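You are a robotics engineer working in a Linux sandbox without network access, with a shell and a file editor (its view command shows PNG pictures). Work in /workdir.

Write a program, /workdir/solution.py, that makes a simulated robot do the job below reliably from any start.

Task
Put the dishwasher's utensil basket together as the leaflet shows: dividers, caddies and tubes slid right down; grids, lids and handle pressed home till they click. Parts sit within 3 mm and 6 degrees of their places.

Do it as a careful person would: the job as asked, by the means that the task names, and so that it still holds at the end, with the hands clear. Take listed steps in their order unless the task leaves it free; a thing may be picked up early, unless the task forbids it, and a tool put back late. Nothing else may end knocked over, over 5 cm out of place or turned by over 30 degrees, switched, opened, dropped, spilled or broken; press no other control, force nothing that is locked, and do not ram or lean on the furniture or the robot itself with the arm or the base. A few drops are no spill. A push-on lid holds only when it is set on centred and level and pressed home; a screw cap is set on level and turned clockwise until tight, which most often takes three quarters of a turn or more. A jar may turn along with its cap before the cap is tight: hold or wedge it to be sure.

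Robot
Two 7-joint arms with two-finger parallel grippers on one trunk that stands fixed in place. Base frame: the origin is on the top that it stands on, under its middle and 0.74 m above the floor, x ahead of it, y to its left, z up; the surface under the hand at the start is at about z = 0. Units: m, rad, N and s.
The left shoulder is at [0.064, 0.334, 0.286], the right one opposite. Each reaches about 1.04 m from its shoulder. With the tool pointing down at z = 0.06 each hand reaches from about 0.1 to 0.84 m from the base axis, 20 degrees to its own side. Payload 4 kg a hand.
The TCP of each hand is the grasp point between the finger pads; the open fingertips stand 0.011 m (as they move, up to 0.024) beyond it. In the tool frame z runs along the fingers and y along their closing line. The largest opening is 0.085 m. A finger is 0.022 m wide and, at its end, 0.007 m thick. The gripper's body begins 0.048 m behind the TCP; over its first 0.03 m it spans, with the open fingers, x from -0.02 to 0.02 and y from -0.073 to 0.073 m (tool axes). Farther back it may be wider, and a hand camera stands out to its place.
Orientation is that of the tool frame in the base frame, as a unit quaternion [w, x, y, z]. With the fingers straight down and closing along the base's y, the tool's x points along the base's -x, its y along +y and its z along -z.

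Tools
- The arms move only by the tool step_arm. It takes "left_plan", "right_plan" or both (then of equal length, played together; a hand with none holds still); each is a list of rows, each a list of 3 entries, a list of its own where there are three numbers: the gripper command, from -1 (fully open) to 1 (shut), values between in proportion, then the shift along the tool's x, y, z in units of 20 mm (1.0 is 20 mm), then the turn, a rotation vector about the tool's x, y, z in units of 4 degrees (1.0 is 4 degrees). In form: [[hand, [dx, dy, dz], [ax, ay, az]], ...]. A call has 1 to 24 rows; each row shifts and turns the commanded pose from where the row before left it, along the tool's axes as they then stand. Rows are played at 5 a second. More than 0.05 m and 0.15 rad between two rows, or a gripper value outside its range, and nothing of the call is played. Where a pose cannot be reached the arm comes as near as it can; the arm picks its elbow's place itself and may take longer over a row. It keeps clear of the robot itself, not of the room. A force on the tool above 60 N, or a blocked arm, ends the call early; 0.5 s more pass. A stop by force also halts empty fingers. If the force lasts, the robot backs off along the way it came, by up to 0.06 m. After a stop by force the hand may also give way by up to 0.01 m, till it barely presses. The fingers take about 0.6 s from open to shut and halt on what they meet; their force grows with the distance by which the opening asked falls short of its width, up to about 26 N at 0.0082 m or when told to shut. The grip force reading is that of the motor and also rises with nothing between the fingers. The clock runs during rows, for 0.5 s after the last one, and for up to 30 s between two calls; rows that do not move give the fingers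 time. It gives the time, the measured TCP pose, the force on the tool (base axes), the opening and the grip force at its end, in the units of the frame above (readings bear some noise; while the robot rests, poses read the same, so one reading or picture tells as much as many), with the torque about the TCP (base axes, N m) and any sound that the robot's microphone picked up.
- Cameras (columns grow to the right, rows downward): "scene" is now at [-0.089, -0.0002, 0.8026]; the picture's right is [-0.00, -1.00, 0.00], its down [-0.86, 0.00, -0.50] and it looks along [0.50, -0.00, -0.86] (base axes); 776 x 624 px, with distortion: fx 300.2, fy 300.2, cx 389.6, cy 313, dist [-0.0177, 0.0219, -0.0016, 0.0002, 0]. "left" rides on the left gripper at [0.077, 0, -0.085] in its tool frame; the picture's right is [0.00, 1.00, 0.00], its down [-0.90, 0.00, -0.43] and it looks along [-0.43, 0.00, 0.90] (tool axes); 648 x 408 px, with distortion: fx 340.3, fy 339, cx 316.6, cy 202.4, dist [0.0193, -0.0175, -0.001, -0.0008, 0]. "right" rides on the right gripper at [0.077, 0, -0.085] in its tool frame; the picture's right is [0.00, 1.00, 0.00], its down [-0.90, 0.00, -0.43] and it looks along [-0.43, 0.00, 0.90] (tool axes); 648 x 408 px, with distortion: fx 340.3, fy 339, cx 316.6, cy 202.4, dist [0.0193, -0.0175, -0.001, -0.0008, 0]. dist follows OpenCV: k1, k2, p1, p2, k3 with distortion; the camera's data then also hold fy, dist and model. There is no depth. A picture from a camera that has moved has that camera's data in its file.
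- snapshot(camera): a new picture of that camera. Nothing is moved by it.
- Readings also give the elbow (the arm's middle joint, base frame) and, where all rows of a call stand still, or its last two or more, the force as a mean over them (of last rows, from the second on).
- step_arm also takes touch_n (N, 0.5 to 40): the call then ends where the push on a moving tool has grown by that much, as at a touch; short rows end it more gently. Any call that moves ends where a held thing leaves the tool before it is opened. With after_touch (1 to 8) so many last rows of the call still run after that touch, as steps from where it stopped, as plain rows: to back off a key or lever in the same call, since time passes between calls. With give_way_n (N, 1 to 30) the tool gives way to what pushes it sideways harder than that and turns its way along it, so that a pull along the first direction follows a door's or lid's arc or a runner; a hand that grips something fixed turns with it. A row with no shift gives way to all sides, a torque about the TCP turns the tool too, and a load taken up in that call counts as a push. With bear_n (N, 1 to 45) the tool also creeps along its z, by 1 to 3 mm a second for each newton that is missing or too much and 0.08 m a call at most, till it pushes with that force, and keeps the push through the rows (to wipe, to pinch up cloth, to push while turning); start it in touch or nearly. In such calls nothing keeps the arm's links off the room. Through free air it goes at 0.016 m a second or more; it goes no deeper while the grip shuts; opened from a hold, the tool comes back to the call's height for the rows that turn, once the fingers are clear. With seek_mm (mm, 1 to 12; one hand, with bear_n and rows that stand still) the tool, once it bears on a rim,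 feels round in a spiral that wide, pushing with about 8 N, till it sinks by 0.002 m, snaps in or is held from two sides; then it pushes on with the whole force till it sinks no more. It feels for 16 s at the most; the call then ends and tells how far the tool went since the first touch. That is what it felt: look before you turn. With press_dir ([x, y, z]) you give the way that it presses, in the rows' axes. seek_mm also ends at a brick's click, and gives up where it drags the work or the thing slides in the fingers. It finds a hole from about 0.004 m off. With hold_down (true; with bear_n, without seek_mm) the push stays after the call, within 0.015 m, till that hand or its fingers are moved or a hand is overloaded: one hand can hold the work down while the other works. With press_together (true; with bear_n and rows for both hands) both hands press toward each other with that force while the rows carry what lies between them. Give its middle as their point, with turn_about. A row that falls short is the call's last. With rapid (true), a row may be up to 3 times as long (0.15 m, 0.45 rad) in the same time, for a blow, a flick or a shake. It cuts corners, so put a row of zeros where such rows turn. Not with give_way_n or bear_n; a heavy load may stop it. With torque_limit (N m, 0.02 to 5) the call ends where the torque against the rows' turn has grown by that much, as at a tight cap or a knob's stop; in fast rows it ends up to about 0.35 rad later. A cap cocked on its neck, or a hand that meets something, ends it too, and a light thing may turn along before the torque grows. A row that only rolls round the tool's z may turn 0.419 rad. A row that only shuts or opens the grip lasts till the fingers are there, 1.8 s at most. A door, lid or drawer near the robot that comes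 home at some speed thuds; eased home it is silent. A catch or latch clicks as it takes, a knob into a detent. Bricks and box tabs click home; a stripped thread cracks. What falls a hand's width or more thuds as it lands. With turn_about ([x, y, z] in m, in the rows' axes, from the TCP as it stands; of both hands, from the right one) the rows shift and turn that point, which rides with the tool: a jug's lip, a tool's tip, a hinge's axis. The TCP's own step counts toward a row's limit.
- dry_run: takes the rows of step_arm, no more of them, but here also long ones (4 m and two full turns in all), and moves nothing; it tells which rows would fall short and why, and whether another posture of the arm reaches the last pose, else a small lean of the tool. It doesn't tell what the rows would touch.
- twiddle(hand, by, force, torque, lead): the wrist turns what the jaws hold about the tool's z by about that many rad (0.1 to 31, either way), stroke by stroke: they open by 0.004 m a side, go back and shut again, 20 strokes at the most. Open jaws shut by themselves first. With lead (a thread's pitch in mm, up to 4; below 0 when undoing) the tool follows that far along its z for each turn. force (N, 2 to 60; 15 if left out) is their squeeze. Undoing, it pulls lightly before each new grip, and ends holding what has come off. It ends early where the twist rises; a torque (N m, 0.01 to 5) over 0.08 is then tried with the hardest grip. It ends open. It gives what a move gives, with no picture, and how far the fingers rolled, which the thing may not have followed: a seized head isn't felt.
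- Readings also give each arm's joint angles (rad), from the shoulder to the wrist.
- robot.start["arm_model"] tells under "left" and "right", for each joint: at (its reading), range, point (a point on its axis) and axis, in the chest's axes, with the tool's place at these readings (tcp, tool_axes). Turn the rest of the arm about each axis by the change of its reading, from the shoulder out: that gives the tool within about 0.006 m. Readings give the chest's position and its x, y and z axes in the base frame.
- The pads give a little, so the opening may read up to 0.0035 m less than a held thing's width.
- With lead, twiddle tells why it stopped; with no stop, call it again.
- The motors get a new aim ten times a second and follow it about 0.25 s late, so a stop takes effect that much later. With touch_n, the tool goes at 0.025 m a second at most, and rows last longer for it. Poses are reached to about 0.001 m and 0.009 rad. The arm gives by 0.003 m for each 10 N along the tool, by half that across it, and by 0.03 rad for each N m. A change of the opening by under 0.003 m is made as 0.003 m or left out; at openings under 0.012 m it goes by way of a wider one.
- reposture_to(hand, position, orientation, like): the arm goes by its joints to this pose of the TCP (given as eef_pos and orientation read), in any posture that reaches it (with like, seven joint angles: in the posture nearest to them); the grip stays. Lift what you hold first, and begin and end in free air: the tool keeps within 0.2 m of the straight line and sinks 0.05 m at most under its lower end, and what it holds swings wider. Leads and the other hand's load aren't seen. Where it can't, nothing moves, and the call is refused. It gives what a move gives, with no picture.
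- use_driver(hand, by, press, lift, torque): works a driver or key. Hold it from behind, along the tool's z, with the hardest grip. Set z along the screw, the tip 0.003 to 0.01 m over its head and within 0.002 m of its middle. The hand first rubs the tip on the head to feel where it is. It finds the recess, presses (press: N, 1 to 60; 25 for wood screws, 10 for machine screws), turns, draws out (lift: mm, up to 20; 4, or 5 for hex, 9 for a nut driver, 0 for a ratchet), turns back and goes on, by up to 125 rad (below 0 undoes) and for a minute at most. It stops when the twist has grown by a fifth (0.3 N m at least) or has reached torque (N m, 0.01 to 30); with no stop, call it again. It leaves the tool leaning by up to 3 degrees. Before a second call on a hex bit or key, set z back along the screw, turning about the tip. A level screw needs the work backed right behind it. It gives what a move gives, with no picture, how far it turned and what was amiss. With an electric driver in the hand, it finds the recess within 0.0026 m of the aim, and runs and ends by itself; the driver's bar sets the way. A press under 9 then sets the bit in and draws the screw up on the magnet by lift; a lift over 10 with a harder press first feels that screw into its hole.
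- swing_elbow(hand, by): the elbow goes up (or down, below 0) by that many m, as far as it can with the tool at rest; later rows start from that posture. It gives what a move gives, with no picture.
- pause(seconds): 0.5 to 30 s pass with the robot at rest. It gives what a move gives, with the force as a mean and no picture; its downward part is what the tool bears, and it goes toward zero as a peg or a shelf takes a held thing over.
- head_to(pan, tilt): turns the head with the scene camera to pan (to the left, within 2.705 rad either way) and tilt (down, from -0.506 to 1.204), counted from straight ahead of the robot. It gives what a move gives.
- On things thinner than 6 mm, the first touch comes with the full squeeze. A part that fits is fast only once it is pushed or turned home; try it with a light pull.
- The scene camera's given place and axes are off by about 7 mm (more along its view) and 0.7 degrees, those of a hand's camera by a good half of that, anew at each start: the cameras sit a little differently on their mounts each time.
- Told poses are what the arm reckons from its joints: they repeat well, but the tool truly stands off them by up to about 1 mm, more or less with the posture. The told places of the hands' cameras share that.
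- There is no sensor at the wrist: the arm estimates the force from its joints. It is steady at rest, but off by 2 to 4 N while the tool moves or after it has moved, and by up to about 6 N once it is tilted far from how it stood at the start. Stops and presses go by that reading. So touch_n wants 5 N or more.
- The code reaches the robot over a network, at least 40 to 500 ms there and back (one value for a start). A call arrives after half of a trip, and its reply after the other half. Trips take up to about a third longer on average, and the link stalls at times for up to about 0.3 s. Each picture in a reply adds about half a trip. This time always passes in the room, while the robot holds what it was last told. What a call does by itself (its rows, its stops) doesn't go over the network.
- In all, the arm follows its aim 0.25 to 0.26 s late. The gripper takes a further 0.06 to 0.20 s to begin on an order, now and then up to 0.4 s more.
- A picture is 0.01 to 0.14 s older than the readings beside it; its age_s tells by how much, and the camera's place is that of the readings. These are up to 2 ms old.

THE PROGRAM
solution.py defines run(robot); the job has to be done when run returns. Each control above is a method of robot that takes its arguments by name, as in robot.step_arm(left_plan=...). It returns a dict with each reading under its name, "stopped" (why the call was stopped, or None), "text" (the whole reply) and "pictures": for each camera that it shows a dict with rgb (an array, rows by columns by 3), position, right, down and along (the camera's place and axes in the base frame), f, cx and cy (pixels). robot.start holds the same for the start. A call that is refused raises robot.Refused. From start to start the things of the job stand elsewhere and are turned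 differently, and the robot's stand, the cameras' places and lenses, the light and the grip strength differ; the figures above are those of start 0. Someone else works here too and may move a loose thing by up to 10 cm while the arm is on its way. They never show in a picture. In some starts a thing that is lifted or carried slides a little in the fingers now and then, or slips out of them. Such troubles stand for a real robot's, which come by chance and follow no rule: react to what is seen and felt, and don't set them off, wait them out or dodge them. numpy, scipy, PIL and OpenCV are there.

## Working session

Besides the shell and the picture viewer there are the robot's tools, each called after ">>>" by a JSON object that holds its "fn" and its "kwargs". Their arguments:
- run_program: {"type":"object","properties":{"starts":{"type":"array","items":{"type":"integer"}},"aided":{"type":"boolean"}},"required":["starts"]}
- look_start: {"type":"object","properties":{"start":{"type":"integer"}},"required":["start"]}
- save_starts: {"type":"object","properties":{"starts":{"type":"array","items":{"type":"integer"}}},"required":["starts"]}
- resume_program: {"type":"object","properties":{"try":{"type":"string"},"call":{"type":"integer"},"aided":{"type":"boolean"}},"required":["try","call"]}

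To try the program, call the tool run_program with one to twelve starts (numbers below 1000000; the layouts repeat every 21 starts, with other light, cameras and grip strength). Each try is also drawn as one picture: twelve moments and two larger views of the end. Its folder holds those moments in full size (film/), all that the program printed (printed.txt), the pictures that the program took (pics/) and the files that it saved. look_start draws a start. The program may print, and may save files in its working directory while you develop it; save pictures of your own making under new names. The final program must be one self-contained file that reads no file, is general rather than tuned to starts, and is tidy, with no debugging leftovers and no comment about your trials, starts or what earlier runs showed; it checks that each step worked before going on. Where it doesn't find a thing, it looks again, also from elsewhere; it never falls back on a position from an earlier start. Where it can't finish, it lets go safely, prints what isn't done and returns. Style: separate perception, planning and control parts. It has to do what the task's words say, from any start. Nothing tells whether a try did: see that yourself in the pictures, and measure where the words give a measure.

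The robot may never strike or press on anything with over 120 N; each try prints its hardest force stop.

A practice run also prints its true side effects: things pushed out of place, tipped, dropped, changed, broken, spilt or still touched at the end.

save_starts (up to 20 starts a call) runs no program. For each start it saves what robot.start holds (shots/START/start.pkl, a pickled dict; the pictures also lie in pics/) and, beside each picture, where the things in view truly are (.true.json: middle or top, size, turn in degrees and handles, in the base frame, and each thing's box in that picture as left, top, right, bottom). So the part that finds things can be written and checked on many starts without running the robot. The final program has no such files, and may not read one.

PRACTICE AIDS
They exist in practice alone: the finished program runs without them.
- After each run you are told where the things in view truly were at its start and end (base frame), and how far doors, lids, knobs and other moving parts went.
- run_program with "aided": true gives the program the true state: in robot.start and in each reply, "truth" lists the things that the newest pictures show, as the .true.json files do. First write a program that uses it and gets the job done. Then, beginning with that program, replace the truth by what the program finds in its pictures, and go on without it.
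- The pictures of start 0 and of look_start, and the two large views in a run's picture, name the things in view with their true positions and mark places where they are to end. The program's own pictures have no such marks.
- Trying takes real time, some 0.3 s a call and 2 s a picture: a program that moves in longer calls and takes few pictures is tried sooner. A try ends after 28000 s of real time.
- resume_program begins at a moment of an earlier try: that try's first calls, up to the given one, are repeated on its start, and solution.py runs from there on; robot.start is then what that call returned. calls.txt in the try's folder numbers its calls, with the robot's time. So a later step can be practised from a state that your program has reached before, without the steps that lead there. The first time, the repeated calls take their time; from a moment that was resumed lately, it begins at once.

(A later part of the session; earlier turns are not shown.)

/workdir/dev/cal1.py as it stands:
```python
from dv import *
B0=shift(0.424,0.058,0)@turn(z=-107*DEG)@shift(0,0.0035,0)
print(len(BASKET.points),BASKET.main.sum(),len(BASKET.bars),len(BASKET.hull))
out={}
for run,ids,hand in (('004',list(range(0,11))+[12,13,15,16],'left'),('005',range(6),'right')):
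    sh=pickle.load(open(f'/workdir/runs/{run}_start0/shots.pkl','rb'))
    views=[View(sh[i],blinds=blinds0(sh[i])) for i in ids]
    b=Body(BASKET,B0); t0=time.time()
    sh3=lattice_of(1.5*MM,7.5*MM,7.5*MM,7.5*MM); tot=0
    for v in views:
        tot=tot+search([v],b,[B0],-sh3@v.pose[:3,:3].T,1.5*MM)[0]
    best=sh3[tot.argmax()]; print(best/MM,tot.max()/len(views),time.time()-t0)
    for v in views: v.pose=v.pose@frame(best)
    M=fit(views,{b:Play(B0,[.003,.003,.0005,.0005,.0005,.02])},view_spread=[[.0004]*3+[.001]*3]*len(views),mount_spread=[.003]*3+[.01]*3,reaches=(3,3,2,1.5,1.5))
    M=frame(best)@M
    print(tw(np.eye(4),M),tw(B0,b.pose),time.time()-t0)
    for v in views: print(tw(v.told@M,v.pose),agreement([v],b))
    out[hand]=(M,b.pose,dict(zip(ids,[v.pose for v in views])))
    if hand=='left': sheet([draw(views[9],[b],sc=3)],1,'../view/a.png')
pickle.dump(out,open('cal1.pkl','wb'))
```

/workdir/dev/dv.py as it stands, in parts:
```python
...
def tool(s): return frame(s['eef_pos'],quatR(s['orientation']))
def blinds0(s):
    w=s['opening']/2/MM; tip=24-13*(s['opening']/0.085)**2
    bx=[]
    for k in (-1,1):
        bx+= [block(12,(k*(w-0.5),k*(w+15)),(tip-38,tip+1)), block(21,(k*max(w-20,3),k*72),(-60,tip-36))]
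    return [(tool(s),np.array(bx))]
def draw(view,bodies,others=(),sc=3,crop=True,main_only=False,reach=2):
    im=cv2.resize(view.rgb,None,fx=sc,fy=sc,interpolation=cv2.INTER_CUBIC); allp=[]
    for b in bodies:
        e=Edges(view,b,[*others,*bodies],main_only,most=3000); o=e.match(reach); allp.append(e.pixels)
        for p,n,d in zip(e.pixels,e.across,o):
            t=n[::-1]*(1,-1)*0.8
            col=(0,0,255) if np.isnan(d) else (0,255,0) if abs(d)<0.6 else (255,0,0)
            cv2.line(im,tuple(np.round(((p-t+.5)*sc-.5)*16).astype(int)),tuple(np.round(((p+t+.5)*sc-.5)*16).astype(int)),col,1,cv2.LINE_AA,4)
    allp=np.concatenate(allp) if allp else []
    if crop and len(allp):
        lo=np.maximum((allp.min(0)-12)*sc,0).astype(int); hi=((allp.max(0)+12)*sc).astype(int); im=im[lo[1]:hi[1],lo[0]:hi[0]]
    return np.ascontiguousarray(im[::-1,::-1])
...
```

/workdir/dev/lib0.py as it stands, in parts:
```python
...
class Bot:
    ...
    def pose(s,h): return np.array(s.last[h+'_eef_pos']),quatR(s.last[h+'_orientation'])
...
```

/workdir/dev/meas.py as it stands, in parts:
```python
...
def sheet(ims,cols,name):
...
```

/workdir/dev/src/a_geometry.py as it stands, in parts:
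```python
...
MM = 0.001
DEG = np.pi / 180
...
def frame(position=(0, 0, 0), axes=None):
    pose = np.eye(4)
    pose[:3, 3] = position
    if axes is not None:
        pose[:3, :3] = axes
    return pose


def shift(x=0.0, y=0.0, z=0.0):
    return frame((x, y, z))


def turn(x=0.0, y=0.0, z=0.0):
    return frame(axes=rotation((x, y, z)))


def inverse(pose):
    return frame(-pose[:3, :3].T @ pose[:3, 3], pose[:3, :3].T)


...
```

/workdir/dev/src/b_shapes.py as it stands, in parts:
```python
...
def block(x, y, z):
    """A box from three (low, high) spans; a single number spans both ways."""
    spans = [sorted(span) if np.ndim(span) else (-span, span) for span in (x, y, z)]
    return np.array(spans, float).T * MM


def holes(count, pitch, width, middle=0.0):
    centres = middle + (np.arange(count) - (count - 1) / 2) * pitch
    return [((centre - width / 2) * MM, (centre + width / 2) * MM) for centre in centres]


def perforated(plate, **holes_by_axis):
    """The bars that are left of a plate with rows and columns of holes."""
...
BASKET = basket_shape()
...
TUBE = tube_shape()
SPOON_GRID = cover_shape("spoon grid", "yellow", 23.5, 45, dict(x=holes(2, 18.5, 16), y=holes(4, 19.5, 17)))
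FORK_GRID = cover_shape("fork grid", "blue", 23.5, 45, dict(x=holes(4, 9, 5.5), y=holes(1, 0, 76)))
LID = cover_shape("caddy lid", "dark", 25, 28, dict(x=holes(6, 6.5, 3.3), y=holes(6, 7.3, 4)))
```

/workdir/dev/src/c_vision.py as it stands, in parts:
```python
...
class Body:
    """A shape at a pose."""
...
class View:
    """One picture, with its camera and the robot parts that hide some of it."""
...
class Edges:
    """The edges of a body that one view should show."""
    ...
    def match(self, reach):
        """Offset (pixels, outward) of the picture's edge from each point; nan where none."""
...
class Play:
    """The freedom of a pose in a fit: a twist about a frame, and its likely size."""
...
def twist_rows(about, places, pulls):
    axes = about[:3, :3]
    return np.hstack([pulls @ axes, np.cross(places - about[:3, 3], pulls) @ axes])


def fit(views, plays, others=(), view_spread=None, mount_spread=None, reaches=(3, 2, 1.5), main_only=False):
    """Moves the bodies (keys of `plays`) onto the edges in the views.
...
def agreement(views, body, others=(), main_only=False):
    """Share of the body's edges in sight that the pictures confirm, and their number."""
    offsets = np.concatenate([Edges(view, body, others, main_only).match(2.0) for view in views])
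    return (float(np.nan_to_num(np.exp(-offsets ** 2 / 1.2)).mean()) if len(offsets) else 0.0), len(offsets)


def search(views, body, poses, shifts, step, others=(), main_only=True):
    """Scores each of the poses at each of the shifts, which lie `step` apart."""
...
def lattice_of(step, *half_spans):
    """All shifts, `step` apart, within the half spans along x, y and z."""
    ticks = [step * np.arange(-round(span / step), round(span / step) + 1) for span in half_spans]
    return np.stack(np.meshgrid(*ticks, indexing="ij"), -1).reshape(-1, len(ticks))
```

View /workdir/view/a.png

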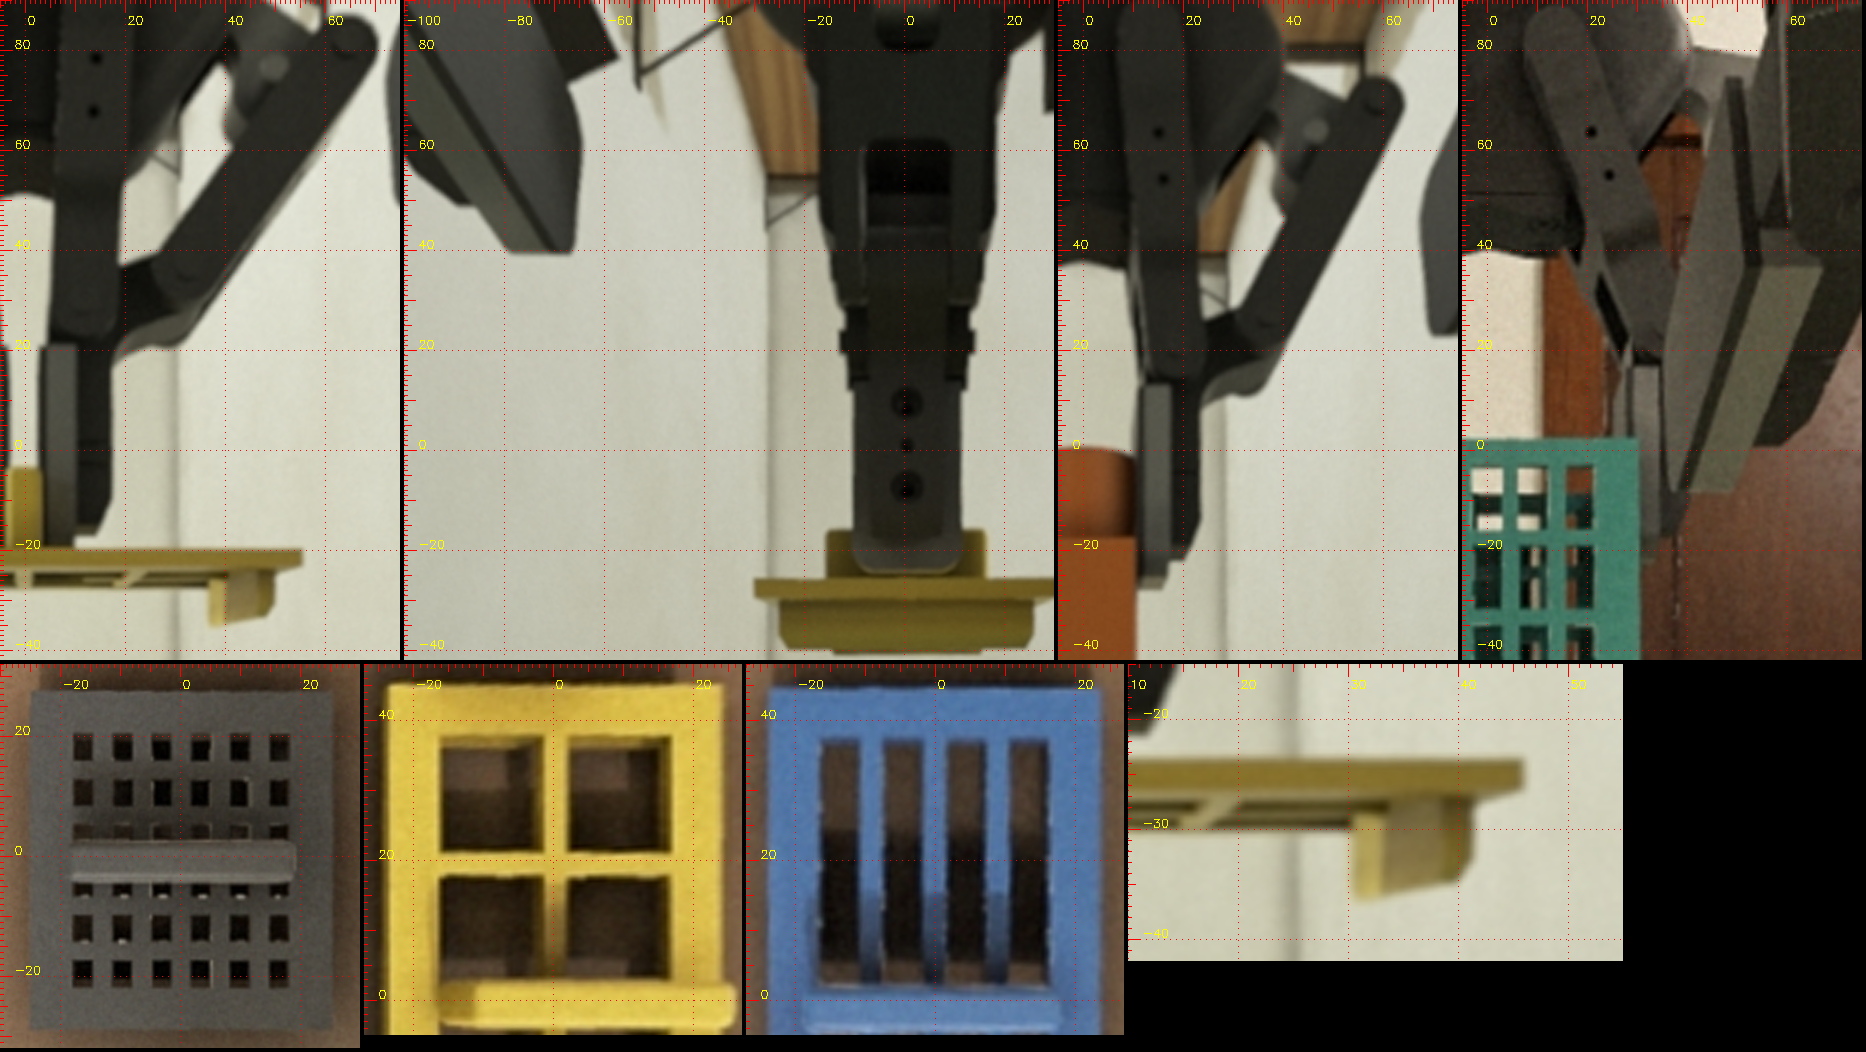

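```bash
cd /workdir/dev; python3 - <<'E'
s=open('src/b_shapes.py').read()
s=s.replace("holes(2, 18.5, 16), y=holes(4, 19.5, 17)","holes(2, 18.25, 14.8), y=holes(4, 19.6, 16.2)").replace("holes(1, 0, 76)","holes(1, 0, 74.6)").replace("holes(6, 7.3, 4)","holes(6, 7.6, 4.2)")
s+='''

def fingertip(opening):
    """How far the fingertips stand beyond the TCP."""
    return np.sqrt(57.5 ** 2 - (opening / 2 / MM - 5.7) ** 2) * MM - 33 * MM


def finger_boxes(opening):
    """Pads, finger backs, knuckles and links in the tool frame."""
    gap, tip = opening / 2 / MM, fingertip(opening) / MM
    boxes = []
    for side in (-1, 1):
        span = lambda inner, outer: (side * inner, side * outer)
        boxes += [block(11.3, span(gap, gap + 7.5), (tip - 38, tip)),
                  block(11.3, span(gap, gap + 13.5), (tip - 38, tip - 4)),
                  block(14, span(gap, gap + 27), (tip - 54, tip - 33)),
                  block(20, span(max(gap - 8, 3), min(gap + 38, 73)), (tip - 72, tip - 48))]
    return np.array(boxes)
'''
open('src/b_shapes.py','w').write(s)
s=open('dv.py').read()
a=s.index("def blinds0"); b=s.index("def draw")
s=s[:a]+"def blinds0(s): return [(tool(s),finger_boxes(s['opening']))]\n"+s[b:]
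open('dv.py','w').write(s)
E
cat > dims.py <<'E'
from dv import *
import ast, b_shapes, itertools
C=pickle.load(open('cal1.pkl','rb'))
S={4:pickle.load(open('/workdir/runs/004_start0/shots.pkl','rb')),5:pickle.load(open('/workdir/runs/005_start0/shots.pkl','rb'))}
def V(r,i): s=S[r][i]; return View(s,C[s['cam']][0],blinds0(s))
def derivs(expr,fn):
    """d(bars)/d(each literal value) for the builder"""
    src=open('src/b_shapes.py').read(); tree=ast.parse(src)
    f=[n for n in tree.body if isinstance(n,ast.FunctionDef) and n.name==fn][0]
    asg=[n for n in tree.body if isinstance(n,ast.Assign) and n.targets[0].id==expr][0]
    mod=ast.Module([f,asg],[])
    skip=set()
    for n in ast.walk(mod):
        if isinstance(n,ast.Call) and getattr(n.func,'id','')=='holes': skip.add(id(n.args[0]))
        if isinstance(n,ast.keyword) and n.arg=='spacing': skip|={id(m) for m in ast.walk(n)}
    lits={}
    for n in ast.walk(mod):
        if isinstance(n,ast.Constant) and isinstance(n.value,(int,float)) and n.value not in (0,1) and id(n) not in skip: lits.setdefault(n.value,[]).append(n)
    class Mock:
        def __init__(s,name,c,plain,plates=(),spacing=0): s.bars=np.array([*plain,*(bar for p,pt in plates for bar in perforated(p,**pt))])
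        def add_pipe(s,*a): return s
    def ev():
        g=dict(vars(b_shapes)); g['Shape']=Mock; exec(compile(mod,'x','exec'),g); return g[expr].bars
    b0=ev(); out={}
    for v,ns in lits.items():
        for n in ns: n.value=v+0.01
        out[v]=(ev()-b0)/0.01
        for n in ns: n.value=v
    return b0,out
def refine(expr,fn,items):
    shape=getattr(b_shapes,expr); b0,dv=derivs(expr,fn); keys=sorted(dv)
    G=np.zeros((len(shape.points),3,len(keys)))
    for i,(p,ns) in enumerate(zip(shape.points,shape.normals)):
        ins=np.all((p>=b0[:,0]-2e-6)&(p<=b0[:,1]+2e-6),1)
        for n in ns:
            if np.abs(n).max()<0.999: continue
            a=np.abs(n).argmax(); sd=int(n[a]>0)
            c=np.flatnonzero(ins&(np.abs(b0[:,sd,a]-p[a])<2e-6))
            if len(c): G[i,a]=[dv[k][c[0],sd,a] for k in keys]
    rows=[];rhs=[];nk=len(keys)
    for j,(v,b) in enumerate(items):
        e=Edges(v,b,most=4000); o=e.match(2.5); g=~np.isnan(o)
        pull=np.einsum('ni,nij->nj',e.across,e.slopes)
        R=np.zeros((len(e),nk+6*len(items))); R[:,:nk]=np.einsum('nj,njk->nk',pull@b.pose[:3,:3],G[e.index]); R[:,nk+6*j:nk+6*j+6]=twist_rows(b.pose,e.places,pull)*MM
        rows.append(R[g]);rhs.append(o[g])
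    A=np.concatenate(rows);y=np.concatenate(rhs);x=np.zeros(A.shape[1])
    pri=np.r_[[400 if k in FIX.get(expr,()) else 1 for k in keys],[1e-3]*(6*len(items))]
    for it in range(10):
        w=1/(1+((y-A@x)/0.7)**2); H=A.T@(A*w[:,None])+np.diag(pri*np.r_[[1]*nk,[1]*(6*len(items))])*np.where(pri>100,1000,1); x=np.linalg.solve(H,A.T@(y*w))
    sd=np.sqrt(np.diag(np.linalg.inv(H)))*0.5
    print(expr,'  '.join(f'{k}->{k+d:.2f}({s:.2f})' for k,d,s in zip(keys,x,sd) if s<0.4))
FIX={'BASKET':(102,),'DIVIDER':(41.5,),'HANDLE':(41.5,),'CADDY':(28,70),'SPOON_GRID':(45,7),'FORK_GRID':(45,7),'LID':(28,7),'TUBE':()}
def locate(v,shape,pose,span=9,yaws=(0,),pitch=(0,),F=None):
    b=Body(shape,pose); F=pose if F is None else F
    poses=[F@turn(y=p*DEG)@inverse(F)@pose@turn(z=y*DEG) for y in yaws for p in pitch]
    sh=lattice_of(1.5*MM,span*MM,span*MM,4.5*MM); sc=search([v],b,poses,sh,1.5*MM,main_only=False)
    i,j=np.unravel_index(sc.argmax(),sc.shape); b.pose=frame(sh[j])@poses[i]
    fit([v],{b:Play(b.pose,[.003]*3+[.03]*3)},reaches=(3,2,2,1.5))
    return v,b
def truthpose(r,i,name,near,off):
    t=min((t for t in S[r][i]['truth'] if t['name']==name),key=lambda t:np.linalg.norm(np.array(t['centre'][:len(near)])-near))
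    return shift(t['centre'][0],t['centre'][1],t['centre'][2]-t['size'][2]/2)@turn(z=t['yaw']*DEG)@shift(off*MM)
if __name__=='__main__':
    items=[]
    for r,h in ((4,'left'),(5,'right')):
        for i,P in C[h][2].items():
            v=V(r,i); v.pose=P; b=Body(BASKET,C[h][1]); fit([v],{b:Play(b.pose,[.001]*3+[.003]*3)}); 
            if agreement([v],b)[0]>0.55: items.append((v,b))
    refine('BASKET','basket_shape',items)
    ims=[]
    hi=(0.43,0,0.3)
    for expr,fn,name,off,L in (
      ('DIVIDER','divider_shape','basket divider',0,[(5,33,hi),(5,34,hi),(4,27,(.41,.34)),(4,31,(.41,.34))]),
      ('HANDLE','handle_shape','basket handle',0,[(5,39,hi),(5,40,hi),(4,27,(.41,.34)),(4,29,(.41,.34)),(4,30,(.41,.34))]),
      ('CADDY','caddy_shape','side caddy',3.5,[(5,45,hi),(5,46,hi),(5,47,hi),(5,44,(.27,.42)),(4,18,(.29,.28)),(4,20,(.29,.28)),(4,22,(.27,.43)),(4,29,(.29,.28))]),
      ('TUBE','tube_shape','chopstick tube',3.5,[(4,i,(.456,-.24)) for i in range(36,41)]+[(5,22,(.456,-.24))]),
      ('SPOON_GRID','cover_shape','spoon grid',0,[(5,i,hi) for i in (11,12,13)]+[(5,i,(.37,-.2)) for i in (7,8,10)]+[(4,48,(.245,-.28))]),
      ('FORK_GRID','cover_shape','fork grid',0,[(4,i,(.245,-.2)) for i in (47,48,49)]),
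      ('LID','cover_shape','caddy lid',0,[(4,i,(.36,-.28)) for i in (41,42,43)]+[(5,i,hi) for i in (18,19,20)]+[(5,17,(.36,-.28))])):
        items=[]
        for r,i,near in L:
            try: p=truthpose(r,i,name,near,off)
            except ValueError: continue
            items.append(locate(V(r,i),getattr(b_shapes,expr),p,3,yaws=(-1,0,1)))
        print([round(agreement([v],b)[0],2) for v,b in items])
        refine(expr,fn,[(v,b) for v,b in items if agreement([v],b)[0]>0.4])
        ims+=[draw(v,[b],sc=2) for v,b in items[:3 if expr in('CADDY','TUBE') else 2]]
    sheet(ims,6,'../view/a.png')
E
python3 cal1.py | head -3; python3 dims.py
```

```text
5152 1082 165 43
[ 1.5 -1.5  3. ] 0.6327420651323309 0.528925895690918
[ 1.24 -2.32  3.87 -0.15  0.15  0.33] [-0.78 -0.4   0.23 -0.04  0.   -0.54] 1.2250032424926758
BASKET 2->1.73(0.01)  3->3.78(0.03)  4.2->4.31(0.02)  5->5.35(0.01)  5.2->5.59(0.02)  5.5->5.77(0.01)  5.8->5.90(0.01)  8.4->8.57(0.00)  9->8.99(0.00)  9.33->9.28(0.00)  10.5->11.36(0.05)  11.5->12.15(0.02)  13->13.25(0.09)  13.5->13.89(0.02)  15->14.87(0.01)  38->38.11(0.01)  42->41.96(0.01)  45->45.13(0.01)  49->49.41(0.05)  52->52.09(0.01)  60->59.89(0.05)  99->98.93(0.01)  100->100.18(0.02)  102->102.00(0.00)  106->106.47(0.13)  109->108.77(0.13)
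[0.69, 0.61, 0.76, 0.82]
DIVIDER 1.5->1.79(0.03)  5.3->5.39(0.04)  8.6->8.66(0.01)  9.3->9.78(0.06)  12.4->12.79(0.02)  41.5->41.50(0.00)  51->50.90(0.09)  96->95.58(0.14)
[0.73, 0.68, 0.68, 0.66, 0.61]
HANDLE 1.5->1.44(0.02)  3->1.51(0.06)  5->4.47(0.06)  5.5->5.93(0.03)  8.75->8.77(0.01)  9.7->10.70(0.05)  13.1->13.36(0.02)  28.5->28.33(0.04)  38.5->37.91(0.05)  41.5->41.50(0.00)  59->58.89(0.07)  112->112.38(0.11)  140->140.33(0.13)  156->155.86(0.13)
[0.65, 0.63, 0.64, 0.64, 0.63, 0.56, 0.75, 0.67]
CADDY 3->3.81(0.24)  4->3.88(0.24)  5.4->5.37(0.02)  6.2->6.24(0.08)  7->6.35(0.15)  8.8->8.57(0.01)  10->9.84(0.03)  11.5->11.94(0.05)  15->14.81(0.02)  22->21.95(0.02)  25->25.01(0.02)  28->28.00(0.00)  29->28.77(0.08)  32->32.27(0.06)  35.5->36.85(0.04)  57->56.89(0.14)  70->70.00(0.00)
[0.82, 0.7, 0.75, 0.77, 0.86, 0.73]
TUBE 4->4.34(0.08)  10->10.15(0.03)  11->11.25(0.07)  16->16.08(0.07)  19->19.26(0.06)  54->53.80(0.13)
[0.71, 0.58, 0.59, 0.68, 0.81, 0.79, 0.87]
SPOON_GRID 3->3.05(0.02)  3.5->3.71(0.07)  6.5->6.43(0.09)  7->7.00(0.00)  10->10.03(0.03)  14.8->14.69(0.06)  16.2->16.88(0.05)  17->16.29(0.09)  18.25->17.89(0.06)  19.6->19.81(0.02)  23.5->23.52(0.05)  26->26.08(0.10)  45->45.00(0.00)
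[0.91, 0.89, 0.75]
FORK_GRID 3->3.10(0.03)  3.5->3.55(0.07)  5.5->5.65(0.03)  6.5->7.04(0.11)  7->7.00(0.00)  9->8.99(0.02)  10->9.87(0.04)  17->16.85(0.07)  23.5->23.66(0.03)  26->24.41(0.10)  45->45.00(0.00)  74.6->75.52(0.14)
[0.82, 0.83, 0.8, 0.63, 0.64, 0.63, 0.78]
LID 3->3.11(0.02)  3.3->3.15(0.04)  3.5->3.86(0.07)  4.2->4.46(0.04)  6.5->6.50(0.01)  7->7.00(0.00)  7.6->7.52(0.01)  10->9.88(0.03)  17->16.62(0.07)  25->25.01(0.03)  26->25.73(0.07)  28->28.00(0.00)
```

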